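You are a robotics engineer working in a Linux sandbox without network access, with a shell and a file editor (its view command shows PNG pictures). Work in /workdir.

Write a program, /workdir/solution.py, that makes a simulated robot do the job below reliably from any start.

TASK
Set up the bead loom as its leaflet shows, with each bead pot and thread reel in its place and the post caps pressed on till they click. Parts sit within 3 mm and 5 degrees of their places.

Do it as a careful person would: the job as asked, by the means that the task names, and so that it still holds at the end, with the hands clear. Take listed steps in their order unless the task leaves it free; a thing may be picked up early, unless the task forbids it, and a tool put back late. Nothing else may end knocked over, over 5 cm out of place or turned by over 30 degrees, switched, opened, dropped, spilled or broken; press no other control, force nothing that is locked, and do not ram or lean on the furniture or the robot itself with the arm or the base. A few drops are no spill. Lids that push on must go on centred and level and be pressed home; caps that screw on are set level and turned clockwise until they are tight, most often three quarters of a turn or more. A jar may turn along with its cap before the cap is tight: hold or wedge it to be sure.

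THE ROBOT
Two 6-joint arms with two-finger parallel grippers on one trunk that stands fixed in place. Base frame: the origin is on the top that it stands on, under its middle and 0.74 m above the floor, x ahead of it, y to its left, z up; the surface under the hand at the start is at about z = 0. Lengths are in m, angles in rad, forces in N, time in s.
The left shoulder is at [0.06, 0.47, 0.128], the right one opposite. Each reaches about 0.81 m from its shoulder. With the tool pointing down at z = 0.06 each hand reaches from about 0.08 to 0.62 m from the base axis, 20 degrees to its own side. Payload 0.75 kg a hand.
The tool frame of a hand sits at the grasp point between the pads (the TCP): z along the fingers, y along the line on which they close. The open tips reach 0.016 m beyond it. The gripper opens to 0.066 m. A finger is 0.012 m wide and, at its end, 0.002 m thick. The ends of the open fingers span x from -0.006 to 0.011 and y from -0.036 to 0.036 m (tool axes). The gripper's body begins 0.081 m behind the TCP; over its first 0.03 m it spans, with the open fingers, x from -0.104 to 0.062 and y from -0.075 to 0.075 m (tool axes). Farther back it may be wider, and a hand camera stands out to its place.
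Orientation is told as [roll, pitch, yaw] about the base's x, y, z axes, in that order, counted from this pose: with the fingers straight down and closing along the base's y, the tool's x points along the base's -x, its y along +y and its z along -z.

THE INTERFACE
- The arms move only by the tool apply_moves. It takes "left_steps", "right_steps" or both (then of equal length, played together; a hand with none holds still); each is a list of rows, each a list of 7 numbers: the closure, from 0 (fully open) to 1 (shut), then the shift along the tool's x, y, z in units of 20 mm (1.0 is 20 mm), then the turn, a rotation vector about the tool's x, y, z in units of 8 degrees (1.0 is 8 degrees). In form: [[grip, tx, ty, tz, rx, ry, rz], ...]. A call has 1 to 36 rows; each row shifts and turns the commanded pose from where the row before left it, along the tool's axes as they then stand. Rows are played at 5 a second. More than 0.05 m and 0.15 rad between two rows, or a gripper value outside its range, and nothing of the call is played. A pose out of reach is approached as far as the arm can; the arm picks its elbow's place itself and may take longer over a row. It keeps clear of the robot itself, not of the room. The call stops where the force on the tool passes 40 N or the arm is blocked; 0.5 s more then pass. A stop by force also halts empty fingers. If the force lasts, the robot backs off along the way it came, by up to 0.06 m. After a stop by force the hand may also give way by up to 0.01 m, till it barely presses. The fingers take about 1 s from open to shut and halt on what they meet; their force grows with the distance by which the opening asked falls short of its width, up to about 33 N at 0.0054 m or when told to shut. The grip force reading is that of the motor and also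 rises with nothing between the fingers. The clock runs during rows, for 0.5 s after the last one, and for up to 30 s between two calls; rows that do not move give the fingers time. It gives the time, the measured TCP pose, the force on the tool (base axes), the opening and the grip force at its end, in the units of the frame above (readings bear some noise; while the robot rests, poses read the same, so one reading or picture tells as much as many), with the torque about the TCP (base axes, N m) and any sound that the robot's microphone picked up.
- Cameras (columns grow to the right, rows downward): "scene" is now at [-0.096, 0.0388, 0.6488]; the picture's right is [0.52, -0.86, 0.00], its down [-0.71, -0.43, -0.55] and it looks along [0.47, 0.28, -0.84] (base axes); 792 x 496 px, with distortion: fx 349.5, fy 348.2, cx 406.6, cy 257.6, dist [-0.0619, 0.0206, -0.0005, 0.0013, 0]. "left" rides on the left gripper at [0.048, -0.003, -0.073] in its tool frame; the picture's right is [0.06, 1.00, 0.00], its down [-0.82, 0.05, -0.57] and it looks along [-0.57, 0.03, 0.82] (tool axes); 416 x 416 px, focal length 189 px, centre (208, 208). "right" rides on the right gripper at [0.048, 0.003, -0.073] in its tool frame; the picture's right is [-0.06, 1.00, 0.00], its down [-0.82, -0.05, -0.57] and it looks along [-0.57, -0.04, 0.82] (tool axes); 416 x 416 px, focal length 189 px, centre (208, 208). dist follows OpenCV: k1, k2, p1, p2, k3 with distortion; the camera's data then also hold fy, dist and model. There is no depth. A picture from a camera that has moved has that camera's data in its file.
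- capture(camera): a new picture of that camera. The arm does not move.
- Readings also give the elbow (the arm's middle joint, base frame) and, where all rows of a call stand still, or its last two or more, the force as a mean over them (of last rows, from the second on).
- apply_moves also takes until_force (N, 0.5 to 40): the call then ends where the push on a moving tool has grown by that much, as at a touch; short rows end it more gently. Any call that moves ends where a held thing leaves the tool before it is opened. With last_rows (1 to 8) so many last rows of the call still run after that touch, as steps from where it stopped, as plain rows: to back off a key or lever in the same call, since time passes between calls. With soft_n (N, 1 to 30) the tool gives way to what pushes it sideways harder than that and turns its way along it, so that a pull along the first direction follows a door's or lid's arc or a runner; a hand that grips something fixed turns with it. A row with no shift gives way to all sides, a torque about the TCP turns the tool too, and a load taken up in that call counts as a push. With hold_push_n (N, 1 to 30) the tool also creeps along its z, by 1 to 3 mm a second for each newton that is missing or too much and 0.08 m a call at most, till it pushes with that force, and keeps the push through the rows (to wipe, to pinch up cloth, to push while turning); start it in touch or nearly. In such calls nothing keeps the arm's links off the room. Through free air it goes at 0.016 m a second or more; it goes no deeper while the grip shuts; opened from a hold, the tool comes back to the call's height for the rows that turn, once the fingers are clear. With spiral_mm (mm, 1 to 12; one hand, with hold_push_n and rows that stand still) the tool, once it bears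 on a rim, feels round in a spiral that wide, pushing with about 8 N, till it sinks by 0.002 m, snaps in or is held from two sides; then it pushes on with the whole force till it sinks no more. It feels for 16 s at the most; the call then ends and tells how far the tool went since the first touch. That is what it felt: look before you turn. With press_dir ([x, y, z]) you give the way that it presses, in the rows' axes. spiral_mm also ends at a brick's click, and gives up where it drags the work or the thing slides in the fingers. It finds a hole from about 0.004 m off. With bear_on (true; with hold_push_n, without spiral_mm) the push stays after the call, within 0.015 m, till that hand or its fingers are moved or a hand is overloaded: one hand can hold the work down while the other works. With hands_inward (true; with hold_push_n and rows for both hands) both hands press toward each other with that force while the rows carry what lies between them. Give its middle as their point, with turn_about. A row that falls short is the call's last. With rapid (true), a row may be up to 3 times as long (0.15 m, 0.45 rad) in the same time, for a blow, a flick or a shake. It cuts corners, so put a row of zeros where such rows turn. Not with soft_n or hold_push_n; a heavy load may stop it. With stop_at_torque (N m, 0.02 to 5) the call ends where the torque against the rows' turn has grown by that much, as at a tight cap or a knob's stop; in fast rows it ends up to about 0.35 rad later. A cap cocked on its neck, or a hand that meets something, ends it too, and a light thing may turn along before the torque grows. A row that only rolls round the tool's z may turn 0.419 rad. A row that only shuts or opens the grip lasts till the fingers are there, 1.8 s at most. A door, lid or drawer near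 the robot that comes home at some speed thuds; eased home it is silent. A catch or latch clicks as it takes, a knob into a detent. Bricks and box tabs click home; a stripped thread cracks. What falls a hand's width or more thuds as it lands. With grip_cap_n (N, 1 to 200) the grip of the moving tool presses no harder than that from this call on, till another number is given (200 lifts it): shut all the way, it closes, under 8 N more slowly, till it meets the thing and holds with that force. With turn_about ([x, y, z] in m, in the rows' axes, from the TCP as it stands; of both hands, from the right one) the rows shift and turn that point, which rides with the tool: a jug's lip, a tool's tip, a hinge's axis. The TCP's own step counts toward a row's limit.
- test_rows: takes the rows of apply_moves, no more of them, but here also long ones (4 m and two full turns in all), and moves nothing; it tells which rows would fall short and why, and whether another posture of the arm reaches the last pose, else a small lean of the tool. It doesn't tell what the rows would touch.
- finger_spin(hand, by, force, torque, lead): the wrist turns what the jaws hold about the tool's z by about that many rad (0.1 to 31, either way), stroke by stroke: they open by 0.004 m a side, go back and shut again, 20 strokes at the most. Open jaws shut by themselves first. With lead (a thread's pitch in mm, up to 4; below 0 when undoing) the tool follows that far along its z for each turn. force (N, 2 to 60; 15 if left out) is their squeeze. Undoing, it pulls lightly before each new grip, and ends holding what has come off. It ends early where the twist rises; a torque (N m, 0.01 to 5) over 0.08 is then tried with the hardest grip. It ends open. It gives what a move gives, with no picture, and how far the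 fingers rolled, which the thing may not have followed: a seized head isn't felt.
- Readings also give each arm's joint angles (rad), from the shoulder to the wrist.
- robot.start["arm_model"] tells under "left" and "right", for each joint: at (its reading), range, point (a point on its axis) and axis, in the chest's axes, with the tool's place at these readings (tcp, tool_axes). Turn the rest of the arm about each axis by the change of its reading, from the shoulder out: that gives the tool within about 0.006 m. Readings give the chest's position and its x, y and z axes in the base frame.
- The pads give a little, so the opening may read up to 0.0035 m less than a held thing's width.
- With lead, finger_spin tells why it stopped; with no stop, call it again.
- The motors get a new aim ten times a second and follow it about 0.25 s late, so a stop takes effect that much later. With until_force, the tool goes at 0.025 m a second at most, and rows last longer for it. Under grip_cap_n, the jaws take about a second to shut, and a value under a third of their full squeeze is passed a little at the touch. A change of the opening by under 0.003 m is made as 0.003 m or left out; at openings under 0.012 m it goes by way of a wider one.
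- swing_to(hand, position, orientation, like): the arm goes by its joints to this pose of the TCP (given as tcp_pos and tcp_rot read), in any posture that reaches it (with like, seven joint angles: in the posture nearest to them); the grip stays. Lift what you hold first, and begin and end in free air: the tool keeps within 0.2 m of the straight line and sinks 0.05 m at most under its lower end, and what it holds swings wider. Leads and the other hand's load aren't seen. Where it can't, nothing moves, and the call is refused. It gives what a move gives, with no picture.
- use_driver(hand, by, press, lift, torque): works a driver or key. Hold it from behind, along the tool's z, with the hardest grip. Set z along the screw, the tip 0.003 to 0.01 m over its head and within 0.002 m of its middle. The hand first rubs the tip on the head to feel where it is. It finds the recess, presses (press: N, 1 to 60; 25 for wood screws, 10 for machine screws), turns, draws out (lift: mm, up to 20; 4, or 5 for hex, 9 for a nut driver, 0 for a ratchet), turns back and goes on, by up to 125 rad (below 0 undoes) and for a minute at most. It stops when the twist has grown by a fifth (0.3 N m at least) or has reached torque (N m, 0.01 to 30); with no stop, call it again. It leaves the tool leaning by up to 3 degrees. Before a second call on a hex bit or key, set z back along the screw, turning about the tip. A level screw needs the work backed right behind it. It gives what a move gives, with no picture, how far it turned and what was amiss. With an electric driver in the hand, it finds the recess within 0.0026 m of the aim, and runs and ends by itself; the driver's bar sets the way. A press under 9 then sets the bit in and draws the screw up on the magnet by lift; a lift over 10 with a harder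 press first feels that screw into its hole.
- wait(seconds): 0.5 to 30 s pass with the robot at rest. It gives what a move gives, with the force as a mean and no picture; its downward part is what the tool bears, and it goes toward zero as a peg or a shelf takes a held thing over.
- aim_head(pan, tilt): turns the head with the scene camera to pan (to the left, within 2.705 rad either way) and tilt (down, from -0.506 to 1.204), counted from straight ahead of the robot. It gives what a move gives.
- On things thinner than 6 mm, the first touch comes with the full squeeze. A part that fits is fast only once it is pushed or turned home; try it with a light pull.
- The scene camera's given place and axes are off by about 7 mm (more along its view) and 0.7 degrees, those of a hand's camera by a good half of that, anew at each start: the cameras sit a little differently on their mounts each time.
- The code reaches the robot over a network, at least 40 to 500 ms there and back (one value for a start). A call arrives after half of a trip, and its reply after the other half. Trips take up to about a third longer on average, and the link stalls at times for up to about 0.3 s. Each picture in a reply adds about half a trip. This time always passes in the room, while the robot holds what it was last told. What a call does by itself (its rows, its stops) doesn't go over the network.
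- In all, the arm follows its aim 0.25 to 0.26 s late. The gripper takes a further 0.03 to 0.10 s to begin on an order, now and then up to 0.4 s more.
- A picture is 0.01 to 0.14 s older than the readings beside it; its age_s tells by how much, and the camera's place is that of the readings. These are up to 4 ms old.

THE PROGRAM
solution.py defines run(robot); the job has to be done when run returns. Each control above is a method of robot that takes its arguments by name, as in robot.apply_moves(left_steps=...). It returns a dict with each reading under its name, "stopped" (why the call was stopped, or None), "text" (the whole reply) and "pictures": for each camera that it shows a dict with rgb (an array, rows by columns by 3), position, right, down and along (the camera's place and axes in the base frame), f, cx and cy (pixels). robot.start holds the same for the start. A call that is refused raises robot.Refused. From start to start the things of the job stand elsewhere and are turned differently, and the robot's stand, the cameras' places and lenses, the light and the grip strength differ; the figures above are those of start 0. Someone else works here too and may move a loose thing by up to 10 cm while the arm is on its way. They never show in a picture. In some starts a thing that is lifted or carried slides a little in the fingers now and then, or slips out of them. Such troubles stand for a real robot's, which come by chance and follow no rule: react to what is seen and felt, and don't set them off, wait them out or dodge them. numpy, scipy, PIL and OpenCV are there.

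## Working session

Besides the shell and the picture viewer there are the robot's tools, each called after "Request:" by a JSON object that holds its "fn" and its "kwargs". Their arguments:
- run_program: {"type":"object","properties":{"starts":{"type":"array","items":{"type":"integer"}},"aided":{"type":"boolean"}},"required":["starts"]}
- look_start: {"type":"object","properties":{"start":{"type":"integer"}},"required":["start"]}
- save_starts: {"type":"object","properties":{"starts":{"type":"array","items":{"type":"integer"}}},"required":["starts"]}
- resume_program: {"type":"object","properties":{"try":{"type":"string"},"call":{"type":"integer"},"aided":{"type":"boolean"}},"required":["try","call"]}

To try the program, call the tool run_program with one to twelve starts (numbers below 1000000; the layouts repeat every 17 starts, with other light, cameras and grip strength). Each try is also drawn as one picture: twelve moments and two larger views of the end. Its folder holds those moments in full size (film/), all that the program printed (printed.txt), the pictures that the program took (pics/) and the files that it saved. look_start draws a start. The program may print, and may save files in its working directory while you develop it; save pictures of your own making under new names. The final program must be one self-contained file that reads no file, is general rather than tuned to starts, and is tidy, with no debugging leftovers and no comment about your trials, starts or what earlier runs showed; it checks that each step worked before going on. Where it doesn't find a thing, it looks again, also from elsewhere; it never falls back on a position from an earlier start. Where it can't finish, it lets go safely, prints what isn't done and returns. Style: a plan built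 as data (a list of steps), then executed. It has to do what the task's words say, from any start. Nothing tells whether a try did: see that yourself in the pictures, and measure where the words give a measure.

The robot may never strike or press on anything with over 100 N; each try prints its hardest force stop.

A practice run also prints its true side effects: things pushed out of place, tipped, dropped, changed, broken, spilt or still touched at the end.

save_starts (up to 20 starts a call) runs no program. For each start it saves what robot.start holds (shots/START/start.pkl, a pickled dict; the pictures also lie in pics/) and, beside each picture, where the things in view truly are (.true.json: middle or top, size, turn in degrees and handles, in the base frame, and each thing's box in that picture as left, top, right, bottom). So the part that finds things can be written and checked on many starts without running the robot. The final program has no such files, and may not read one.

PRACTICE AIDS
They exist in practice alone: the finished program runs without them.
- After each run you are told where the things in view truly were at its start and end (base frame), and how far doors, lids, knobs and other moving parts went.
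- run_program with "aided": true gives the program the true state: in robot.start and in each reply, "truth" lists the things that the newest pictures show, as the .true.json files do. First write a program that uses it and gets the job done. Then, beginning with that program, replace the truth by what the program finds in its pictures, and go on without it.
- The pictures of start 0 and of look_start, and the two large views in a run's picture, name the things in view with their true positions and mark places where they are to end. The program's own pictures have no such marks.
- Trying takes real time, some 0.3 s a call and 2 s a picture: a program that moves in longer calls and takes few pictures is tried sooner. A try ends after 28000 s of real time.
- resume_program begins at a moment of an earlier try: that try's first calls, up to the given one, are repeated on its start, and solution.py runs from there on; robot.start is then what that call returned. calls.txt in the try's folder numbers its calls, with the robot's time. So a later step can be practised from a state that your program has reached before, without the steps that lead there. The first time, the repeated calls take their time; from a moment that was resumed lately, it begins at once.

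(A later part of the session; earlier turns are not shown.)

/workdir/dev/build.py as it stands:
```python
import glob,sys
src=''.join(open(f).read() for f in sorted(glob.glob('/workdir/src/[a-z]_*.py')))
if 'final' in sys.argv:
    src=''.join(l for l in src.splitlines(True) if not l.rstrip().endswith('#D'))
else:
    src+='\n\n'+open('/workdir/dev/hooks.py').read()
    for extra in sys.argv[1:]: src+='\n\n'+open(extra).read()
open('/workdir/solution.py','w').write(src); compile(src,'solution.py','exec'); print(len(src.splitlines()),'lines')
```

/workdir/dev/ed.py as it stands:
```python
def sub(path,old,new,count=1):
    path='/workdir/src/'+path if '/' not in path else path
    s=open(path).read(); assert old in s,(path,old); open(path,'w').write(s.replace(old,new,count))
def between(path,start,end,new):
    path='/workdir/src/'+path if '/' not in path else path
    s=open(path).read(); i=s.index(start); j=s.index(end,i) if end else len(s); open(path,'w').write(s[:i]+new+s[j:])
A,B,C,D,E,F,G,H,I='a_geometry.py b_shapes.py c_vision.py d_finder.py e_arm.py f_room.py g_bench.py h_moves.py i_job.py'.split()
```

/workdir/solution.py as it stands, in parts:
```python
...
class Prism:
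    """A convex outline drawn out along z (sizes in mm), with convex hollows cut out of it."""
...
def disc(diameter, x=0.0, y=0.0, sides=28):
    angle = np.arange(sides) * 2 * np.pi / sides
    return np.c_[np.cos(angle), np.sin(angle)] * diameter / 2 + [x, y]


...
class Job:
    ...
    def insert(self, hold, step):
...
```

```bash
cd /workdir && cat src/g_bench.py src/h_moves.py
```

```text
# ---------------------------------------------------------------- the table as a whole

HEAD_VIEWS = [(0.25, 1.1), (-0.3, 1.15), (0.7, 1.1)]       # pan and tilt
LEAST_SUPPORT = 0.43        # the share of the loom's outline that a view has to bear out


@dataclass(eq=False)
class Step:
    """Puts a part in its place: its middle, in mm from the middle of the board's top. It goes in by `depth` mm."""
    part: str
    place: tuple
    depth: float
    clicks: bool = False

    @property
    def kind(self):
        return KINDS[self.part]

    def __str__(self):
        return f"{self.part} at {self.place[0]}, {self.place[1]} mm"


def overlap(body, other, gap=0.0):
    """Whether two things' footprints come closer than the gap."""
    outlines = [cv2.convexHull(np.float32(np.vstack([carry(thing.pose, solid.corners) for solid in thing.solids])[:, :2] / MM))[:, 0]
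                for thing in (body, other)]
    if length(body.at[:2] - other.at[:2]) > length(body.kind.half) + length(other.kind.half) + gap:
        return False
    sides = np.vstack([np.roll(outline, 1, 0) - outline for outline in outlines])
    mine, theirs = (outline @ unit(sides[:, ::-1] * [1, -1]).T for outline in outlines)
    return np.maximum(mine.min(0) - theirs.max(0), theirs.min(0) - mine.max(0)).max() * MM < gap


class Bench:
    """What is known of the loom, the parts on it, the loose parts and the other things on the table."""

    def __init__(self, robot, plan):
        self.robot, self.plan, self.calibration = robot, plan, Calibration()
        self.arms = [Arm(robot, side, self.calibration) for side in SIDES]
        self.done, self.loose, self.leaflets, self.clutter, self.doubted = [], [], [], [], []
        self.head, self.loom_found, self.load = None, False, None

    def goal(self, step):
        return self.calibration.loom_pose() @ frame(None, (step.place + BOARD_TOP * UP) * MM)

    def assembly(self, ahead=()):
        """The loom with the parts that are on it, and those of the steps `ahead`."""
        steps = dict.fromkeys([*self.done, *ahead])
        return [Body(LOOM, self.calibration.loom_pose())] + [Body(step.kind, self.goal(step)) for step in steps]

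    def things(self, *without, ahead=()):
        loom = self.assembly(ahead) if self.loom_found else []
        return loom + self.leaflets + [part for part in self.loose if part not in without]

    def obstacles(self, *without, ahead=()):
        blocks = [block for thing in self.things(*without, ahead=ahead) for block in Block.around(thing)]
        return Obstacles(fixed_blocks(self.arms) + self.clutter + blocks)

    def is_free(self, body, without=None, gap=-0.004):
        return not any(overlap(body, thing, gap) for thing in self.things(without))

    def has_room_for_loom(self):
        """Whether the loom, where it is taken to be, is clear of everything but the loose parts."""
        loom = self.assembly()[0]
        board = carry(loom.pose, np.mgrid[-1:1:21j, -1:1:9j, 0:1].reshape(3, -1).T * LOOM.half)
        blocks = fixed_blocks(self.arms) + self.clutter + [block for leaflet in self.leaflets for block in Block.around(leaflet)]
        return Obstacles(blocks).gaps(board).min() > -0.005

    def learn_loom(self, view, camera, others=()):
        """Fits the loom and the parts on it to a view; `camera` tells the view's pose under the calibration."""
        calibration, before = self.calibration, self.calibration.belief
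        fits = [(LEAST_SUPPORT, before)]
        for slack in (0, 0.003, 0.008):
            calibration.belief = before
            calibration.loosen("loom", [slack, slack, 5 * slack])
            support = calibration.learn(view, self.assembly(), [*self.loose, *others], lambda: (camera(), calibration.loom_pose()))
            fits.append((support - 8 * slack, calibration.belief))
            if support > 0.66:
                break
        self.last_support = [round(fit[0], 2) for fit in fits[1:]]  #D
        support, calibration.belief = max(fits, key=lambda fit: fit[0])
        view.pose = camera()
        return support > LEAST_SUPPORT

    # ------------------------------------------------------------ from the head

    def head_view(self, aim):
        if aim != self.head:
            self.robot.aim_head(pan=aim[0], tilt=aim[1])
            self.head = aim
        view = View(self.robot.capture(camera="scene")["pictures"]["scene"])

        def camera():
            return view.told_pose @ nudged(np.eye(4), self.calibration["scene"])
        view.pose = camera()
        mask_robot(view, self.arms)
        self.loom_found = self.loom_found and self.learn_loom(view, camera)
        if not self.loom_found:
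            loom = Finder(view).find_loom()
            if loom.support > 0.4:
                self.calibration.fade("loom", 0)
                self.calibration["loom"][:] = *loom.at[:2], yaw_of(loom.pose)
                self.loom_found = self.learn_loom(view, camera)
        return view

    def trust_in(self, sighting):
        doubts = sum(doubt.kind is sighting.kind and length(doubt.at - sighting.at) < 0.015 for doubt in self.doubted)
        return sighting.merit * 0.8 ** doubts

    def missing(self):
        """The kinds of the parts whose places are not known, one entry for each part."""
        wanted = [step.kind for step in self.plan if step not in self.done]
        for part in self.loose + [self.load] * bool(self.load):
            wanted.remove(part.kind)
        return wanted

    def admit(self, part):
        if part.kind in self.missing() and (part.askew or self.is_free(part)):
            self.loose.append(part)

    def gather(self, finder):
        """Takes the likeliest sightings of the missing parts for these parts."""
        wanted = self.missing()
        sightings = [sighting for kind in dict.fromkeys(wanted) for sighting in finder.find(kind, 2 * wanted.count(kind) + 3)]
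        for sighting in sorted(sightings, key=self.trust_in, reverse=True):
            if self.trust_in(sighting) > 0.4:
                self.admit(sighting)

    def survey(self):
        """Finds the loom, the leaflets and the loose parts afresh, turning the head while any are missing."""
        earlier, first = self.loose, None
        self.loose = [part for part in earlier if part.askew]
        for aim in HEAD_VIEWS:
            view = self.head_view(aim)
            if self.loom_found:
                finder = Finder(view, self.assembly())
                first = first or finder
                if not self.done and finder is first:
                    self.arms[0].wall = self.arms[1].wall = find_wall(finder) or self.arms[0].wall
                    log("wall %.3f" % self.arms[0].wall)  #D
                for leaflet in [] if self.leaflets else finder.find_leaflets():
                    self.leaflets += [leaflet] * self.is_free(leaflet)
                self.gather(finder)
                log_survey(self, view, self.missing())  #D
                if not self.missing():
                    break
        for part in earlier:
            if part not in self.doubted + self.loose:
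                self.admit(part)
        if not self.loom_found:
            raise Setback("the loom is not in sight")
        self.clutter = unknown_blocks(first, self.things(), self.arms[0].wall)

    # ------------------------------------------------------------ from a hand

    def spot(self, arm, part, shift):
        """Looks from the hand for a loose part that should be within about `shift` of where it was last seen."""
        view, tool = arm.look()
        if Outline(view, self.assembly()[:1], self.things()[1:]).strength.sum() > 120 and not self.learn_loom(view, lambda: tool() @ arm.mount):
            log_view("loom", view, self.assembly(), self.loose, "not seen while spotting")  #D
            raise Setback("the loom is not where it was")
        kind, finder = part.kind, Finder(view, [thing for thing in self.things(part) if thing.kind is not LEAFLET])
        swing = 0 if kind.round else min(1.5 * shift / length(kind.half), 0.8)
        guesses = [spun(part.pose, angle) for angle in ((0, np.pi / 2) if kind.shape in ("post", "cap") else (0,))]
        found = [finder.settle(finder.confirm(kind, pose, shift, swing)) for pose in guesses]
        if max(sighting.merit for sighting in found) < 0.5:
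            found += [finder.settle(other) for other in finder.find(kind, 4, near=part.at, within=0.13) if self.is_free(other, part)]
        best = max(found, key=lambda sighting: sighting.merit)
        log_view("spot", view, [best], finder.known, "merit %.2f support %.2f moved %s" % (best.merit, best.support, mm(difference(best.pose, part.pose))))  #D
        if best.merit < 0.33 or best.support < 0.5:
            self.doubted.append(part)
            raise Setback(f"the {kind.name} is not where it was")
        part.pose = best.pose

    def fit_load(self, view, tool):
        """Finds how the load sits in the fingers, which it may have slid in."""
        load, camera, pivot, others = self.load, view.pose, frame(None, GRIP_POINT), self.things()

        def fit_from(start, spread):
            def in_hand(values):
                return pivot @ nudged(np.eye(4), start + values) @ inverse(pivot) @ load.pose
            fit = locate(view, [load.body(tool)], others, lambda values: (camera, [tool @ in_hand(values)]), spread, 0.15)
            slide = length((start + fit.values) * [100, 0, 100, 0, 8, 0])
            return fit.support[0] - 0.06 * np.sqrt(slide), in_hand(fit.values)
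        fits = [fit_from(np.zeros(6), [0.001, 0.0004, 0.0012, 0.006, 0.012, 0.006])]
        twists = np.arange(-3, 4) * 0.12 if load.askew else [0]
        for drop, twist in itertools.product((-0.004, 0.001, 0.006), twists) if fits[0][0] < 0.8 else ():
            fits.append(fit_from(np.array([0, 0, drop, 0, twist, 0]), [0.002, 0.0004, 0.002, 0.01, 0.04, 0.01]))
        score, best = max(fits, key=lambda fit: fit[0])
        log("held first %.2f best %.2f change %s" % (fits[0][0], score, mm(difference(best, load.pose))))  #D
        if score > 0.3:
            load.pose = best

    def shows_in_place(self, view, step):
        """Whether a view shows the step's part in its place, rather than off it or not fully in."""
        camera, goal, others = view.pose, self.goal(step), self.things()
        part = others.pop(1 + self.done.index(step))

        def fit_from(start):
            fit = locate(view, [part], others, lambda values: (camera, [nudged(goal, start + values)]), [0.002] * 3 + [0.04] * 3, 0.15)
            return fit.support[0] * (fit.seen[0] > 30) - 8 * start[2], start + fit.values
        support, off = max((fit_from(np.r_[0, 0, height, 0, 0, 0]) for height in (0, 0.005, 0.01)), key=lambda fit: fit[0])
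        log_view("check", view, [Body(step.kind, nudged(goal, off))], others, "%s support %.2f off %s" % (step, support, mm(off)))  #D
        return support > 0.5 and length(off[:3]) < 0.0025 and length(off[3:]) < np.radians(4)

    def reopen(self, step):
        """Counts the step's part as loose again, lying somehow on its place."""
        self.done.remove(step)
        self.loose.append(Body(step.kind, shifted(self.goal(step), 0.004 * UP), askew=True))


# ---------------------------------------------------------------- choosing moves

RELAY_COST = 2.5


@dataclass
class Move:
    """A part taken up and put down with one grip."""
    part: Body
    pick: Hold
    put: Hold
    rest: float = 0.0       # the cost of what is left to do where it doesn't end in the part's place

    @property
    def cost(self):
        return self.pick.cost + self.put.cost + self.rest


@dataclass
class Drag:
    """The loom slid along the table by a hold on one corner."""
    pick: Hold
    pull: np.ndarray

    def loom_after(self, loom, share):
        """The loom's x, y and yaw after a share of the pull; it trails behind the corner."""
        step, gyration = share * self.pull[:2] / 4, 0.012
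        for count in range(4):
            lever = self.pick.part[:2, 3] + count * step - loom[:2]
            shift = (gyration * step + lever * (lever @ step)) / (gyration + lever @ lever)
            loom = loom + np.r_[shift, (lever[0] * shift[1] - lever[1] * shift[0]) / gyration]
        return loom

    def tool_after(self, loom, share):
        return nudged(self.pick.tool, np.r_[share * self.pull, 0, 0, (self.loom_after(loom, share) - loom)[2]])


def cheapest(options):
    return min(options, key=lambda option: option.cost)


class Planner:
    """Chooses the hand and the grip, and what has to be done first where no grip will do."""

    def __init__(self, bench):
        self.bench, self.failed = bench, []

    def hold(self, arm, grip, poses, obstacles, rolls=ROLLS[:1]):
        return best_hold(arm, grip, poses, obstacles, rolls, [hold.tool for hold in self.failed if hold.arm is arm])

    def holds(self, kind, pose, obstacles, picking=False):
        """The best hold for each arm and grip."""
        poses = like_poses(kind, pose)
        return (self.hold(arm, grip, poses, obstacles, grip.rolls if picking else ROLLS[:1])
                for grip in Grip.all_for(kind) for arm in self.bench.arms)

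    def can_pick(self, part, *without, ahead=()):
        obstacles = self.bench.obstacles(part, *without, ahead=ahead)
        return any(hold.cost < TOUCH_COST for hold in self.holds(part.kind, part.pose, obstacles, True))

    def can_put(self, step, *without):
        obstacles = self.bench.obstacles(*without, ahead=self.bench.plan[:self.bench.plan.index(step)])
        return any(hold.cost < TOUCH_COST for hold in self.holds(step.kind, self.bench.goal(step), obstacles))

    def free_spots(self, part):
        """Spots on the table where the part could stand, the roomiest first."""
        obstacles = self.bench.obstacles(part)
        spots = np.mgrid[0.14:0.46:0.025, -0.2:0.5:0.025].reshape(2, -1).T
        room = np.array([obstacles.gaps(np.array([[x, y, 0.005], [x, y, 0.03]])).min() for x, y in spots])
        return [spots[number] for number in np.argsort(-room) if room[number] > part.kind.half[:2].min() + 0.016]

    def relay(self, best, part, picks, puts):
        """A move cheaper than `best`, if there is one, that stands the part where another grip or the other hand takes it on."""
        bench, kind = self.bench, part.kind
        picks, puts = (sorted((hold for hold in holds if hold.arm), key=lambda hold: hold.cost)[:4] for holds in (picks, puts))
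        if not picks or not puts:
            return best
        now, later = bench.obstacles(part), bench.obstacles(part, ahead=bench.plan)
        choices = list(itertools.product(self.free_spots(part), [0] if kind.round else np.arange(6) * np.pi / 6))
        for count, ((x, y), yaw) in enumerate(choices):
            if best.cost < RELAY_COST + picks[0].cost + puts[0].cost + 1 + 4 * count / len(choices):
                break
            pose = kind.standing(x, y, yaw)
            poses = like_poses(kind, pose)
            rest = RELAY_COST + min(put.cost + self.hold(put.arm, put.grip, poses, later).cost for put in puts)
            if rest + picks[0].cost < best.cost and bench.is_free(Body(kind, pose), part, 0.016):
                best = cheapest([best, *(Move(part, pick, self.hold(pick.arm, pick.grip, poses, now), rest) for pick in picks)])
        return best

    def bring(self, part, step, direct=True):
        """The move that brings a loose part to the step's place, or to where it is easier to take from."""
        obstacles = self.bench.obstacles(part)
        picks = list(self.holds(part.kind, part.pose, obstacles, True))
        puts = list(self.holds(part.kind, self.bench.goal(step), obstacles))
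        best = cheapest(Move(part, pick, put if direct and not part.askew else Hold(np.inf)) for pick, put in zip(picks, puts))
        return best, picks, puts

    def step_for(self, kind):
        return next(step for step in self.bench.plan if step.kind is kind and step not in self.bench.done)

    def set_aside(self, part):
        move, picks, puts = self.bring(part, self.step_for(part.kind), direct=False)
        return self.relay(move, part, picks, puts)

    def first_move(self, step, parts):
        """What an empty hand should do for the step: mostly, to bring one of the parts."""
        bench, goal = self.bench, self.bench.goal(step)
        options = sorted((self.bring(part, step) for part in [part for part in parts if part.askew] or parts), key=lambda option: option[0].cost)
        best = options[0][0]
        for move, picks, puts in options:
            best = self.relay(best, move.part, picks, puts)
        others = [part for part in bench.loose if part is not best.part]
        near_goal, near_part = ([part for part in others if length(part.at - spot) < 0.18] for spot in (goal[:3, 3], best.part.at))
        if not self.can_put(step, best.part):
            in_the_way = [part for part in near_goal if self.can_put(step, best.part, part)]
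            drag = not in_the_way and self.drag(step)
            if drag:
                return drag
        elif best.pick.cost > TOUCH_COST:
            in_the_way = [part for part in near_part if self.can_pick(best.part, part)]
        else:
            in_the_way = [part for part in near_goal if not self.can_pick(part, *others, best.part, ahead=[step])]
        moves = (self.set_aside(part) for part in in_the_way)
        return next((move for move in moves if max(move.pick.cost, move.put.cost) < TOUCH_COST), best)

    def next_move(self, step, arm):
        """Where the part in the hand should be put down."""
        bench, load, obstacles = self.bench, self.bench.load, self.bench.obstacles()
        direct = load.kind is step.kind and step not in bench.done and not load.askew
        goal = bench.goal(step if direct else self.step_for(load.kind))
        put = self.hold(arm, load, like_poses(load.kind, goal), obstacles) if direct else Hold(np.inf)
        move = Move(load.body(arm.pose), Hold(0, arm, load), put)
        return self.relay(move, move.part, [move.pick], self.holds(load.kind, goal, obstacles))

    def poke(self, step):
        """The hold that presses most nearly straight on a placed part."""
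        poses, obstacles = turns_of(self.bench.goal(step), np.pi / 10), self.bench.obstacles()
        return cheapest(self.hold(arm, Poke(step.kind, "y", lean), poses, obstacles) for arm in self.bench.arms for lean in LEANS)

    def drag(self, step):
        """The least drag that lets the hands get at all places that are left, if there is one."""
        bench, obstacles = self.bench, self.bench.obstacles()
        loom, drags = bench.calibration["loom"], []
        start = loom.copy()
        for post in (post for post in bench.plan if post.part == "post"):
            kind = post.kind if post in bench.done else PEG
            hold = cheapest(self.holds(kind, shifted(bench.goal(post), (kind.half - post.kind.half)[2] * UP), obstacles))
            drags += [Drag(hold, reach * about_z(angle)[:, 0]) for reach in np.arange(0.02, 0.15, 0.015)
                      for angle in np.arange(12) * np.pi / 6 if hold.cost < TOUCH_COST]

        def effort(drag):
            change = drag.loom_after(start, 1) - start
            return max(length(change[:2]) / 0.05, abs(change[2]) / 0.52) + drag.pick.cost / 30

        def will_do(drag):
            loom[:] = drag.loom_after(start, 0.85)
            return (drag.pick.arm.margin(drag.tool_after(start, 1)) > 0 and bench.has_room_for_loom()
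                    and all(self.can_put(other, *bench.loose) for other in [step, *bench.plan] if other not in bench.done))
        best = next(filter(will_do, sorted(drags, key=effort)), None)
        loom[:] = start
        return best


def path_through(arm, stations):
    """Tool poses a row apart that lead by the joints from station to station, never lower than the straight way."""
    chain, poses = arm.chain, []
    for start, end in zip(stations, stations[1:]):
        first, last = chain.angles(start), chain.angles(end)
        count = int(np.ceil(max(length(end[:3, 3] - start[:3, 3]) / 0.035, length(last - first) / 0.125, 1)))
        for share in np.arange(1, count + 1) / count:
            pose = chain.pose(first + share * (last - first))
            pose = shifted(pose, max(start[2, 3] + share * (end[2, 3] - start[2, 3]) - pose[2, 3], 0) * UP)
            outward = about_z(chain.angles(pose)[0])[:, 0]
            pushed = (shifted(pose, out * outward) for out in np.arange(0, 0.15, 0.004))
            poses.append(next((pose for pose in pushed if chain.leftmost(chain.angles(pose)) < arm.wall), pose))
    return poses


def clear_path(arm, goal, obstacles, load=None):
    """A path to the goal that keeps the hand and its load clear of things."""
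    chain, start = arm.chain, arm.target
    points = hand_points(round(arm.width / MM))[0]
    if load:
        points = np.vstack([points, *(carry(load.pose, solid.corners) for solid in load.kind.solids)])

    def clearance(poses):
        return min(obstacles.gaps(carry(pose, points)).min() for pose in poses)

    def drawn_in(pose, share):
        angles = chain.angles(pose)
        return chain.pose(angles + share * (np.r_[angles[0], -0.2, 1.7, 0, 1.6, angles[5]] - angles))
    enough, best = min(0.025, 0.9 * clearance([start, goal])), (-np.inf, None)
    for share in (0, 0.3, 0.6, 1):
        path = path_through(arm, [start, drawn_in(start, share), drawn_in(goal, share), goal] if share else [start, goal])
        best = max(best, (clearance(path), path), key=lambda option: option[0])
        if best[0] >= enough:
            break
    return best[1]


def viewpoints(arm, spots, heights, obstacles, most):
    """Tool poses from which the hand's camera looks at one of the spots, in postures that differ as much as may be."""
    poses, taken = [], []
    for spot, height, yaw, lean in itertools.product(spots, heights, np.arange(-3, 3.1, 0.5), (-0.6, -0.3, 0, 0.3)):
        rotation = about_z(yaw) @ about_y(lean) @ TOOL_DOWN
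        sight = rotation @ unit(np.array([-0.35, 0, 1]))
        pose = frame(rotation, spot + sight * (height - spot[2]) / sight[2])
        if arm.margin(pose) > 0.12 and abs(arm.chain.angles(pose)[5]) < 1.8 and obstacles.crowding(pose, WIDEST) == 0:
            poses.append(pose)
    angles = np.reshape([arm.chain.angles(pose) for pose in poses], (-1, 6)) * [2, 2, 2, 1, 1, 0.5]
    while len(taken) < min(most, len(poses)):
        apart = np.linalg.norm(angles[:, None] - (angles[taken] if taken else angles.mean(0)), axis=2).min(1)
        taken.append(apart.argmax() if taken else apart.argmin())
    return [poses[number] for number in taken]
```

```bash
cd /workdir && cat src/i_job.py
```

```text
# ---------------------------------------------------------------- the job

CORNERS = [(a * 145, b * 46) for a in BOTH for b in BOTH]
PLAN = [
    Step("red pot", (-56, -26, 14), 6),
    Step("white pot", (0, -26, 14), 6),
    Step("blue pot", (56, -26, 14), 6),
    Step("black reel", (-35, 36, 19), 26.7),
    Step("yellow reel", (35, 36, 19), 26.7),
    *[Step("comb", (side * 102, 0, 30), 11.7) for side in BOTH],
    *[Step("post", (x, y, 32), 12.2) for x, y in CORNERS],
    *[Step("roller", (side * 145, 0, 40.7), 26.7) for side in BOTH],
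    *[Step("cap", (x, y, 64), 8, clicks=True) for x, y in CORNERS],
]
MOST_ACTIONS, MOST_SETBACKS = 30, 6       # for one step
HUNTING_SPOTS = [(0.14, 0.05), (0.42, 0.05), (0.2, 0.3), (0.42, 0.36), (0.42, -0.2), (0.2, -0.17)]


class Fitting:
    """Brings a held part into its place. Heights count from where it is home."""
    TILT = np.radians(20)

    def __init__(self, bench, hold, step):
        self.bench, self.arm, self.load, self.step = bench, hold.arm, bench.load, step
        self.like, self.depth = inverse(bench.goal(step)) @ hold.part, step.depth * MM

    def tool(self, height, way=UP, out=0.0, tilt=0.0):
        """The tool's pose with the part shifted by `out` along the way, and tilted about its foot to hang lower on that side."""
        foot = upright(0, 0, -self.step.kind.half[2])
        aside = frame(None, out * way + height * UP) @ foot @ frame(turn(tilt * np.cross(UP, way))) @ inverse(foot)
        return self.bench.goal(self.step) @ aside @ self.like @ self.load.tool()

    @property
    def height(self):
        return self.load.body(self.arm.pose).at[2] - self.bench.goal(self.step)[2, 3]

    def error(self): return mm(difference(self.load.body(self.arm.pose).pose, self.bench.goal(self.step) @ self.like)) + " " + truth_near(self.bench.goal(self.step))  #D

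    def lower(self, look):
        """Lowers the part straight in, and feels for the way where it stalls."""
        arm, tool, depth = self.arm, self.tool, self.depth
        arm.follow((tool(depth + 0.035), 0.015))
        arm.creep(tool(depth + 0.019), tool(depth + 0.009))
        look()
        arm.creep(tool(depth + 0.005), tool(depth + 0.0015))
        log("at entry", self.error())  #D
        self.bench.calibration.loosen("loom", [0.0007, 0.0007, 0.004])
        for height in (depth - 0.006, -0.002):
            arm.follow((nudged(tool(height), arm.bias), 0.0025), may_stop=True)
            log("entered", self.error(), arm.force)  #D
            if self.height > max(height, 0) + 0.003 or not arm.aim_known:
                arm.press(8, -UP, spiral_mm=3)
                log("spiral", self.error(), arm.force, [v for k, v in arm.reply.items() if "went" in k])  #D
                self.bench.calibration.loosen("loom", [0.002, 0.002, 0.01])
                if 0.002 < self.height < depth - 0.003:
                    arm.touch(-(self.height + 0.008) * UP, 6)
                break

    def corners(self):
        """The ways to the corners that the part can be hooked on by; those in line with the arm, which it follows best, first."""
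        arm, obstacles, costs = self.arm, self.bench.obstacles(), {}
        for corner in itertools.product(BOTH, BOTH, [0]):
            way = unit(np.array(corner))
            tools = [self.tool(self.depth + height, way, out, self.TILT) for height, out in ((0.037, 0.02), (0.007, 0.02), (0.002, 0))]
            if min(map(arm.margin, tools)) > 0:
                across = about_z(arm.chain.angles(tools[2])[0])[:, 1] @ self.bench.goal(self.step)[:3, :3] @ way
                costs[corner] = 2 * abs(across) + max(obstacles.crowding(tool, self.load.width) for tool in tools)
        return [unit(np.array(corner)) for corner in sorted(costs, key=costs.get) if costs[corner] < TOUCH_COST]

    def hook_on(self, way, look):
        """For a lid with sharp edges: tilts it, draws its low corner up against the post, and rolls it level round that corner."""
        arm, tilt, draw = self.arm, self.TILT, -0.005

        def ramp(out, above=0.0):
            return self.tool(self.depth + 0.002 + 0.25 * max(out, 0) + above, way, out, tilt)
        arm.follow((ramp(0.02, 0.03), 0.015), (ramp(0.02, 0.02), 0.005))
        arm.creep(ramp(0.02, 0.008))
        look()
        arm.creep(*map(ramp, (0.02, 0.014, 0.009, 0.005)))
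        log("at corner", way.round(1), self.error())  #D
        self.bench.calibration.loosen("loom", [0.001, 0.001, 0.006])
        legs = [(ramp(draw), 0.002)]
        legs += [(self.tool(self.depth + 0.002 - 0.007 * share, way, draw, tilt * (1 - share)), 0.01) for share in np.arange(1, 9) / 8]
        legs += [(self.tool(0, way, draw / 2), 0.002), (self.tool(-0.002), 0.002)]
        arm.follow(*((nudged(pose, arm.bias), pace) for pose, pace in legs), may_stop=True)
        log("hooked", self.error(), arm.force)  #D
        if 0.002 < self.height < self.depth - 0.001:
            arm.press(8, -UP)
            log("pushed", self.error(), arm.force)  #D


class Job:
    def __init__(self, robot, plan):
        self.plan, self.bench = plan, Bench(robot, plan)
        self.planner, self.troubles = Planner(self.bench), (Setback, robot.Refused, np.linalg.LinAlgError)
        self.active, self.clicked, self.amiss, self.ready, self.setbacks = None, [], None, False, {}

    # ------------------------------------------------------------ getting about

    def travel(self, arm, goal):
        if self.active not in (None, arm):
            self.park(self.active)
        self.active = arm
        arm.anchor()
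        arm.follow(*((pose, 0.045) for pose in clear_path(arm, goal, self.bench.obstacles(), self.bench.load)))

    def park(self, arm):
        self.travel(arm, frame(TOOL_DOWN, (0.27, arm.chain.shoulder[1], 0.27)))
        self.active = arm if self.bench.load else None

    def withdraw(self):
        """Takes the working hand up and out of the way from wherever it has got to."""
        bench, arm = self.bench, self.active
        if arm:
            if bench.load and arm.width < bench.load.width / 2:
                bench.load = None
            if not bench.load and arm.closure == 1:
                arm.grip(arm.width + 0.012)
            pose = arm.pose
            arm.follow((shifted(pose, lift_of(bench.load.body(pose))) if bench.load else backed(pose), 0.015), may_stop=True)
            self.park(arm)

    # ------------------------------------------------------------ looking

    def survey(self):
        self.withdraw()
        self.bench.survey()

    def look_at_loom(self, arm):
        """Brings the loom's pose and the load's up to date. Gives the view, if the loom is in it."""
        bench, (view, tool) = self.bench, arm.look()
        seen = bench.learn_loom(view, lambda: tool() @ arm.mount, [bench.load.body(tool())] if bench.load else [])
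        if bench.load:
            bench.fit_load(view, tool())
        log_view("loom", view, ([bench.load.body(tool())] if bench.load else []) + bench.assembly(), [], "seen %s %s" % (seen, bench.last_support))  #D
        return view if seen else None

    def check_loom(self, arm):
        if not self.look_at_loom(arm):
            raise Setback("the loom is not where it was")

    def views_of(self, spot, heights, most):
        """Pairs of an arm and a pose that looks at the spot, those of the nearer arm first."""
        arms = sorted(self.bench.arms, key=lambda arm: length(arm.chain.shoulder - spot) - 0.15 * (arm is self.active))
        return [(arm, pose) for arm in arms for pose in viewpoints(arm, [spot], heights, self.bench.obstacles(), most)][:most]

    def calibrate(self, arm):
        spots = carry(self.bench.calibration.loom_pose(), [(x, 0, 0) for x in (-0.11, 0, 0.11)])
        poses, good = viewpoints(arm, spots, (0.15, 0.2), self.bench.obstacles(), 5), 0
        for pose in poses:
            if good < 3:
                self.travel(arm, pose)
                good += self.look_at_loom(arm) is not None
        if poses and not good:
            raise Setback(f"the {arm.side} hand does not see the loom")

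    def hunt(self):
        """Looks through the hands' cameras for the parts that the head has not found."""
        for x, y in HUNTING_SPOTS:
            for arm, pose in self.views_of(np.array([x, y, 0]), [0.19], 1) if self.bench.missing() else ():
                self.travel(arm, pose)
                view, _ = arm.look()
                self.bench.gather(Finder(view, self.bench.assembly()))
                log_survey(self.bench, view, self.bench.missing())  #D

    def prepare(self):
        """Finds everything, and learns where the hands truly are from how they see the loom."""
        for arm in self.bench.arms:
            self.park(arm)
        self.survey()
        for arm in self.bench.arms:
            self.calibrate(arm)
        self.survey()
        self.hunt()
        self.ready = True

    def unconfirmed(self, steps):
        """Those of the steps whose parts are not seen in their places from any of several viewpoints."""
        bench, seen = self.bench, False
        for arm, pose in self.views_of(np.mean([bench.goal(step)[:3, 3] for step in steps], 0), [0.16], 3):
            self.travel(arm, pose)
            view = self.look_at_loom(arm)
            if view:
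                steps, seen = [step for step in steps if not bench.shows_in_place(view, step)], True
            if not steps:
                break
        if not seen:
            raise Setback("the loom is not where it was")
        return steps

    def looks_right(self, step):
        view = self.look_at_loom(self.active)
        return bool(view) and self.bench.shows_in_place(view, step) or not self.unconfirmed([step])

    # ------------------------------------------------------------ taking hold and letting go

    def hover(self, hold, obstacles):
        """Comes down to just above what is to be held, with the fingers as wide as there is room for."""
        arm, level = hold.arm, hold.tool[2, 3] + hold.grip.depth + 0.02
        if arm.target[2, 3] > level + 0.015:
            arm.set_opening(obstacles.widest_opening(hold.tool, hold.grip.span(hold.roll)))
            arm.follow((backed(hold.tool, level + 0.025), 0.025))
            arm.follow((backed(hold.tool, level), 0.008))

    def close_on(self, hold, obstacles):
        """Lowers the fingers round the thing and shuts them. Gives the grip that they have got."""
        arm, grip, tool = hold.arm, hold.grip, hold.tool
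        self.hover(hold, obstacles)
        heights = [grip.depth + 0.007, *(height for height in (0.016, 0.006, 0) if height < grip.depth)]
        arm.creep(*(backed(tool, tool[2, 3] + height) for height in heights))
        slip = carry(inverse(arm.pose), hold.part[:3, 3]) - carry(inverse(tool), hold.part[:3, 3])
        arm.grip(0)
        log("gripped width %.1f off %s" % (arm.width / MM, mm(difference(arm.pose, tool))))  #D
        grip = min((Grip(grip.kind, axis, grip.lean, grip.spot) for axis in GRIPS[grip.kind.shape][0]),
                   key=lambda grip: abs(grip.width - 0.0005 - arm.width))
        if not -0.0038 < arm.width - grip.width < 0.003:
            raise Setback(f"the fingers have not closed on the {grip.kind.name} as they should")
        return Load(grip.kind, grip.axis, grip.lean, grip.spot, shifted(inverse(grip.tool()), slip * [1, 0, 1]))

    def check_load(self, arm):
        if arm.width < self.bench.load.width / 2:
            raise Setback(f"the {self.bench.load.kind.name} has slipped out of the fingers")

    def let_go(self, arm):
        arm.grip(self.bench.obstacles().widest_opening(arm.pose, arm.width))
        self.bench.load, pose = None, arm.pose
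        arm.follow((backed(pose, pose[2, 3] + 0.05), 0.015), (backed(pose), 0.03), may_stop=True)

    # ------------------------------------------------------------ actions

    def pick(self, part, hold):
        """Takes the part up, unless it turns out to lie so differently that the move has to be planned anew."""
        bench, arm = self.bench, hold.arm
        arm.set_opening(WIDEST)
        self.travel(arm, backed(hold.tool))
        for shift in () if part.askew else (0.014, 0.005):
            bench.spot(arm, part, shift)
            planned, obstacles = hold, bench.obstacles(part)
            poses = [pose for pose in like_poses(part.kind, part.pose) if length(difference(pose, planned.part)[3:]) < 0.35]
            hold = best_hold(arm, planned.grip, poses, obstacles, [planned.roll])
            if hold.cost > planned.cost + 3 or length(hold.part[:3, 3] - planned.part[:3, 3]) > 0.025:
                return arm.follow((backed(arm.target), 0.03))
            self.hover(hold, obstacles)
        bench.loose.remove(part)
        bench.load = self.close_on(hold, bench.obstacles())
        bench.load.askew = part.askew
        arm.follow((shifted(hold.tool, lift_of(part)), 0.02))
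        self.check_load(arm)

    def stand_on_table(self, hold):
        bench, arm, load = self.bench, hold.arm, self.bench.load
        self.travel(arm, shifted(hold.tool, lift_of(Body(load.kind, hold.part))))
        self.check_load(arm)
        view, tool = arm.look()
        bench.fit_load(view, tool())
        log_view("held", view, [load.body(tool())], [], "")  #D
        if arm.margin(hold.tool) < -0.02:
            return
        arm.follow((shifted(hold.tool, 0.035 * UP), 0.015))
        arm.creep(shifted(hold.tool, 0.02 * UP), shifted(hold.tool, 0.01 * UP))
        arm.follow((nudged(shifted(hold.tool, 0.001 * UP), arm.bias), 0.003))
        arm.touch(-0.008 * UP, 5)
        log("stood", mm(difference(arm.pose, hold.tool)))  #D
        bench.loose.append(Body(load.kind, load.kind.standing(*load.body(arm.pose).at[:2], yaw_of(hold.part))))
        self.let_go(arm)

    def listen(self, arm, step):
        """Counts a click that the arm has set off since it last listened as the step's."""
        if step.clicks and any("snap" in sound or "click" in sound for sound in arm.sounds):
            self.clicked.append(step)
        arm.sounds.clear()
        return step in self.clicked

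    def insert(self, hold, step):
        bench, arm, fitting = self.bench, hold.arm, Fitting(self.bench, hold, step)

        def look():
            self.check_load(arm)
            self.check_loom(arm)
        self.travel(arm, fitting.tool(lift_of(Body(step.kind, hold.part))[2]))
        for attempt in range(4):
            look()
            if arm.margin(fitting.tool(0)) < -0.02:
                return
            arm.anchor()
            arm.sounds.clear()
            ways = fitting.corners() if step.clicks else []
            if ways:
                fitting.hook_on(ways[attempt % len(ways)], look)
            else:
                fitting.lower(look)
            if self.listen(arm, step) or fitting.height < 0.004:
                break
            arm.follow((shifted(arm.pose, (fitting.depth + 0.04 - fitting.height) * UP), 0.01))
        else:
            raise Setback(f"the {step.part} does not go in")
        self.let_go(arm)
        bench.done.append(step)
        log("let go", truth_near(bench.goal(step)))  #D
        if not self.listen(arm, step) and not step.clicks and not self.looks_right(step):
            bench.reopen(step)

    def press_home(self, step, hold):
        """Presses on the part's top with the shut fingertips till it clicks."""
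        bench, arm = self.bench, hold.arm
        like = inverse(bench.goal(step)) @ hold.tool

        def tool(height):
            return shifted(bench.goal(step) @ like, height * UP)
        arm.set_opening(WIDEST)
        self.travel(arm, tool(0.055))
        self.check_loom(arm)
        arm.set_opening(0)
        arm.follow((tool(0.04), 0.008))
        arm.creep(tool(0.024), tool(0.014))
        arm.sounds.clear()
        for newtons in (16, 23, 30):
            arm.press(newtons, -UP, rows=8)
            log("pressed", newtons, mm(difference(arm.pose, tool(0))), arm.force, arm.sounds, truth_near(bench.goal(step)))  #D
            if self.listen(arm, step):
                break
        stands_proud = arm.pose[2, 3] > tool(0.0035)[2, 3]
        arm.follow((shifted(arm.pose, 0.02 * UP), 0.01))
        arm.set_opening(WIDEST)
        arm.follow((tool(0.06), 0.015))
        if not self.listen(arm, step):
            if stands_proud or not self.looks_right(step):
                bench.reopen(step)
            raise Setback(f"the {step.part} has not clicked")

    def drag_loom(self, drag):
        bench, hold, arm = self.bench, drag.pick, drag.pick.arm
        loom, corner = bench.calibration["loom"].copy(), inverse(bench.calibration.loom_pose()) @ hold.part
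        arm.set_opening(WIDEST)
        self.travel(arm, backed(hold.tool))
        self.check_loom(arm)
        hold.part = bench.calibration.loom_pose() @ corner
        self.close_on(hold, bench.obstacles())
        arm.follow(*((drag.tool_after(loom, share), 0.004) for share in np.linspace(0.2, 1, 5)))
        bench.calibration["loom"][:] = drag.loom_after(loom, 1)
        bench.calibration.loosen("loom", [0.006, 0.006, 0.05])
        log("dragged", mm(difference(arm.pose, drag.tool_after(loom, 1))), arm.force)  #D
        self.let_go(arm)
        self.survey()

    # ------------------------------------------------------------ steps

    def is_done(self, step):
        return step in (self.clicked if step.clicks else self.bench.done)

    def choose(self, step):
        """The next action that the step needs, with the hold that it uses."""
        bench = self.bench
        if bench.load:
            move = self.planner.next_move(step, self.active)
            log_move(step, move, bench.load)  #D
            return move.put, lambda: self.stand_on_table(move.put) if move.rest else self.insert(move.put, step)
        if step in bench.done:
            hold = self.planner.poke(step)
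            return hold, lambda: self.press_home(step, hold)
        if not any(part.kind is step.kind for part in bench.loose):
            self.hunt()
        parts = [part for part in bench.loose if part.kind is step.kind]
        if not parts:
            raise Setback(f"no {step.part} is in sight")
        move = self.planner.first_move(step, parts)
        log_move(step, move)  #D
        if isinstance(move, Drag):
            return move.pick, lambda: self.drag_loom(move)
        return move.pick if move.put.arm else move.put, lambda: self.pick(move.part, move.pick)

    def advance(self, step):
        checkpoint(self, step)  #D
        hold, action = self.choose(step)
        if not np.isfinite(hold.cost):
            raise Setback(f"no way was found to bring the {step.part} to its place")
        try:
            action()
        except Setback:
            self.planner.failed.append(hold)
            raise

    def persist(self, name, action, is_done):
        """Repeats the action till its aim is reached, with a fresh look round after each setback."""
        setbacks, stale = 0, False
        for _ in range(MOST_ACTIONS):
            if is_done() or setbacks == MOST_SETBACKS:
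                break
            try:
                if stale:
                    self.survey()
                stale = False
                action()
            except self.troubles as setback:
                self.setbacks[name] = setback
                log("SETBACK", setback)  #D
                setbacks, stale = setbacks + 1, True
        return is_done()

    def can_begin(self, step):
        """The parts at one end of the loom rest on each other, so each waits for the earlier ones there."""
        return all(self.is_done(other) for other in self.plan[:self.plan.index(step)] if other.place[0] == step.place[0])

    def inspect(self):
        """Looks the whole loom over; what is off its place and bears nothing else becomes a step to do again."""
        bench = self.bench
        bare = [step for step in bench.done if not any(cap.place[:2] == step.place[:2] and cap is not step for cap in self.clicked)]
        groups = [[step for step in bare if round(step.place[0] / 150) == third] for third in (-1, 0, 1)]
        self.amiss = [step for group in groups if group for step in self.unconfirmed(group)]
        for step in self.amiss:
            bears = any(other.place[0] == step.place[0] and other.place[2] > step.place[2] for other in bench.done)
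            if not bears and step not in self.clicked:
                bench.reopen(step)

    def empty_hands(self):
        self.withdraw()
        if self.bench.load:
            self.bench.load.askew = True
            self.advance(self.planner.step_for(self.bench.load.kind))
            self.withdraw()

    def execute(self):
        """Works through the plan, and a second time through whatever is then still open. Gives what isn't done."""
        for arm in self.bench.arms:
            arm.learn_mount(arm.robot.start["pictures"][arm.side])
        if not self.persist("looking round", self.prepare, lambda: self.ready):
            return self.plan
        return self.work()

    def work(self):
        for _ in range(2):
            for step in self.plan:
                if self.can_begin(step) and not self.persist(step, lambda: self.advance(step), lambda: self.is_done(step)):
                    self.persist("letting go", self.empty_hands, lambda: not self.active)
            self.amiss = None
            self.persist("checking", self.inspect, lambda: self.amiss is not None)
            if all(map(self.is_done, self.plan)):
                break
        return [step for step in self.plan if not self.is_done(step) or step in (self.amiss or ())]


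def run(robot):
    robot = Logged(robot)  #D
    job = Job(robot, PLAN)
    watch(job)  #D
    undone = job.execute()
    job.persist("letting go", job.empty_hands, lambda: not job.active)
    for step in undone:
        print(f"Not done: {step} ({job.setbacks.get(step, 'it is not in its place')})")
    if not undone:
        print("The loom is set up.")
    log_end()  #D
```

```bash
cd /workdir && python3 - <<'E'
import sys; sys.path.insert(0,'dev')
from ed import *
sub(B,'''    solids = [Prism(disc(34.5), -12, 7, paint), Prism(disc(36), 7, 14, "lid"), Prism(disc(35.5), -14, -12, "lid"),
              Prism(disc(29), 14, 14.1, paint)]''','''    solids = [Prism(disc(34.5), -14, 7, paint), Prism(disc(36), 7, 14, "lid"), Prism(disc(29), 14, 14.1, paint),
              Prism(disc(33), -14.1, -14, "lid")]''')
E
python3 dev/build.py && cat dev/hooks.py && python3 -c "import ast;ast.parse(open('solution.py').read())"
```

```text
2273 lines
# development logging; exec'd at the top of the dev build
import os, pickle, time as _time
_LOG={'file':None,'n':0,'robot':None,'job':None,'calls':[], 'truth':None}
def mm(v):
    v=np.asarray(v,float); return '['+' '.join('%.1f'%(x*1000) for x in v[:3])+(' | '+' '.join('%.1f'%np.degrees(x) for x in v[3:]) if len(v)>3 else '')+']'
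def log(*a):
    if _LOG['robot'] is None: return
    if _LOG['file'] is None: _LOG['file']=open('log.txt','w')
    r=_LOG['robot']; print('%4d c%d'%(r.clock,r.count),*a,file=_LOG['file'],flush=True)
class Logged:
    def __init__(s,robot):
        s._r=robot; s.start=robot.start; s.Refused=robot.Refused; s.clock=0; s.count=0; _LOG['robot']=s; s.dump=open('calls.pkl','wb')
        pickle.dump({k:v for k,v in robot.start.items() if k!='pictures'},s.dump)
    def __getattr__(s,name):
        def call(**k):
            s.count+=1
            r=getattr(s._r,name)(**k); s.clock=r.get('clock',s.clock)
            _LOG['now']=r.get('truth')
            if name=='capture': _LOG['truth']=r.get('truth')
            job=_LOG['job']
            pickle.dump((name,k,{a:b for a,b in r.items() if a not in('pictures',)},[a.aim.copy() for a in job.bench.arms] if job else None),s.dump); s.dump.flush()
            odd={a:b for a,b in r.items() if a=='heard' or 'reach' in a or 'leant' in a}
            if odd or r.get('stopped') and 'as was asked' not in r['stopped']: log('!!',name,(r.get('stopped') or '')[:110],odd)
            return r
        return call
def watch(job): _LOG['job']=job
def _overlay(view,bodies,others,zoom):
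    im=view.rgb.copy(); edge=cv2.morphologyEx(view.hidden,cv2.MORPH_GRADIENT,np.ones((2,2),np.uint8))>0; im[edge]=(0,0,255)
    im=cv2.resize(im,None,fx=zoom,fy=zoom,interpolation=cv2.INTER_CUBIC)
    o=Outline(view,bodies,others,3.0)
    if len(o.points):
        px=o.pixels(view.pose,[b.pose for b in bodies]); off,q=o.match(px,2)
        for p,f,k in zip(px,off,q):
            cv2.circle(im,tuple(np.rint(((p+0.5)*zoom-0.5)*4).astype(int).tolist()),3,(0,255,0) if k>0.3 and abs(f)<1 else (255,0,255),-1,cv2.LINE_AA,2)
    return im
def _truth_error(b):
    T=[t for t in _LOG['truth'] or [] if b.kind.shape in t['name'] and ('cap' in t['name'])==(b.kind.shape=='cap')]
    if not T: return ''
    t=min(T,key=lambda t:length(np.array(t['centre'])[:2]-b.at[:2])); d=b.at-np.array(t['centre'])
    if b.kind is LOOM: d[2]=0
    return '%s err %s %.1f'%(b.kind.name,mm(d),0 if b.kind.round else np.degrees(wrapped(yaw_of(b.pose)-np.radians(t['yaw']),np.pi)))
def _save(tag,view,bodies,others,im):
    os.makedirs('v',exist_ok=True); _LOG['n']+=1; name='%03d_%s'%(_LOG['n'],tag)
    cv2.imwrite('v/%s.jpg'%name,im[:,:,::-1],[cv2.IMWRITE_JPEG_QUALITY,85])
    job=_LOG['job']
    pickle.dump(dict(png=cv2.imencode('.png',view.rgb)[1],hidden=cv2.imencode('.png',view.hidden)[1],pose=view.pose,told=view.told_pose,focal=view.focal,centre=view.centre,dist=view.dist,
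        bodies=[(b.kind.name,b.pose) for b in bodies],others=[(b.kind.name,b.pose) for b in others],truth=_LOG['truth'],state=job.bench.calibration.state.copy(),
        tool=job.active.pose if job.active else None,width=job.active.width if job.active else None),open('v/%s.pkl'%name,'wb'))
    return name
def log_view(tag,view,bodies,others,text):
    if _LOG['robot'] is None: return
    name=_save(tag,view,bodies,others,_overlay(view,bodies,others,1.5))
    log(name,text,'; '.join(_truth_error(b) for b in bodies[:1]+[b for b in bodies[1:2] if b.kind is LOOM]))
def log_survey(bench,view,wanted):
    if _LOG['robot'] is None: return
    im=_overlay(view,bench.things(),[],1.5)
    for k in bench.clutter: cv2.line(im,*[tuple(np.int32(1.5*view.project(k.pose[:3,3]+a*k.half[2]*UP)).tolist()) for a in BOTH],(255,255,0))
    log(_save('survey',view,bench.things(),[],im),'missing',[k.name for k in wanted],'leaflets',len(bench.leaflets),'merits',' '.join('%s:%.2f'%(p.kind.shape,getattr(p,'merit',0)) for p in bench.loose[-4:]),'cpu %.0f'%_time.process_time())
    if _LOG['truth']: log('   ','; '.join(_truth_error(b) for b in bench.things()[:1]+bench.loose[:3]))
def log_move(step,m,load=None):
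    if isinstance(m,Drag): log('==',step,'DRAG',m.pick.arm.side,mm(m.pick.part[:3,3]),mm(m.pull))
    elif not m.pick.arm or not m.put.arm: log('==',step,'NO WAY',mm(m.part.at))
    elif load: log('-- put','RELAY at %s'%mm(m.put.part[:3,3]) if m.rest else 'final','cost %.1f'%m.put.cost)
    else: log('==',step,m.part.kind.name if m.part.kind is not step.kind else '','ASKEW' if m.part.askew else '','RELAY to %s'%mm(m.put.part[:3,3]) if m.rest else 'final',m.pick.arm.side,'from',mm(m.part.at),'axis',m.pick.grip.axis,'spot %d'%m.pick.grip.spot,'lean %.0f roll %.2f cost %.1f %.1f %.1f'%(np.degrees(m.pick.grip.lean),m.pick.roll,m.pick.cost,m.put.cost,m.rest),'cpu %.0f'%_time.process_time())
def truth_near(pose):
    T=[t for t in _LOG.get('now') or [] if length(np.array(t['centre'])-pose[:3,3])<0.02]
    return ' '.join('%s %s yaw %.0f z %s'%(t['name'].split()[-1],t['centre'],t['yaw'],t['foot_top_z']) for t in T)
def log_crash():
    import traceback; log('CRASH',traceback.format_exc()); print('CRASH',traceback.format_exc().splitlines()[-1])
def log_end():
    job=_LOG['job']; log('END done',len(job.bench.done),'clicked',len(job.clicked),'cpu %.0f'%_time.process_time())

def checkpoint(job,step):
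    """dev: state for resume_program"""
    if _LOG['robot'] is None: return
    b=job.bench; os.makedirs('cp',exist_ok=True)
    def body(p): return (p.kind.name,p.pose,p.askew)
    d=dict(belief=b.calibration.belief,done=[job.plan.index(s) for s in b.done],clicked=[job.plan.index(s) for s in job.clicked],loose=[body(p) for p in b.loose],leaflets=[p.pose for p in b.leaflets],
        clutter=[(k.pose,k.half) for k in b.clutter],head=b.head,active=job.active and job.active.side,load=b.load and (b.load.kind.name,b.load.axis,b.load.lean,b.load.spot,b.load.pose,b.load.askew),
        arms=[{k:getattr(a,k) for k in('aim','wish','aim_known','heading','closure','told_mount','bias','wall','sounds')} for a in b.arms],start={k:v for k,v in _LOG['robot'].start.items() if k!='pictures'})
    pickle.dump(d,open('cp/%04d.pkl'%_LOG['robot'].count,'wb'))
def restore(robot,path):
    d=pickle.load(open(path,'rb')); now=robot.start
    pic=dict(rgb=np.zeros((4,4,3),np.uint8),f=1,cx=1,cy=1,right=[1,0,0],down=[0,1,0],along=[0,0,1],position=[0,0,0])
    robot.start=dict(d['start'],pictures=dict(left=pic,right=pic)); job=Job(robot,PLAN); b=job.bench; watch(job)
    robot.count=int(os.path.basename(path)[:4])
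    b.calibration.belief=d['belief']; b.done=[PLAN[i] for i in d['done']]; job.clicked=[PLAN[i] for i in d['clicked']]
    b.loose=[Body(KINDS[k],p,a) for k,p,a in d['loose']]; b.leaflets=[Body(LEAFLET,p) for p in d['leaflets']]; b.clutter=[Block(*k) for k in d['clutter']]
    b.head=d['head']; b.loom_found=job.ready=True
    if d['load']: b.load=Load(KINDS[d['load'][0]],*d['load'][1:])
    for a,s in zip(b.arms,d['arms']):
        a.__dict__.update(s); a.reply=now
        if a.side==d['active']: job.active=a
    return job
```

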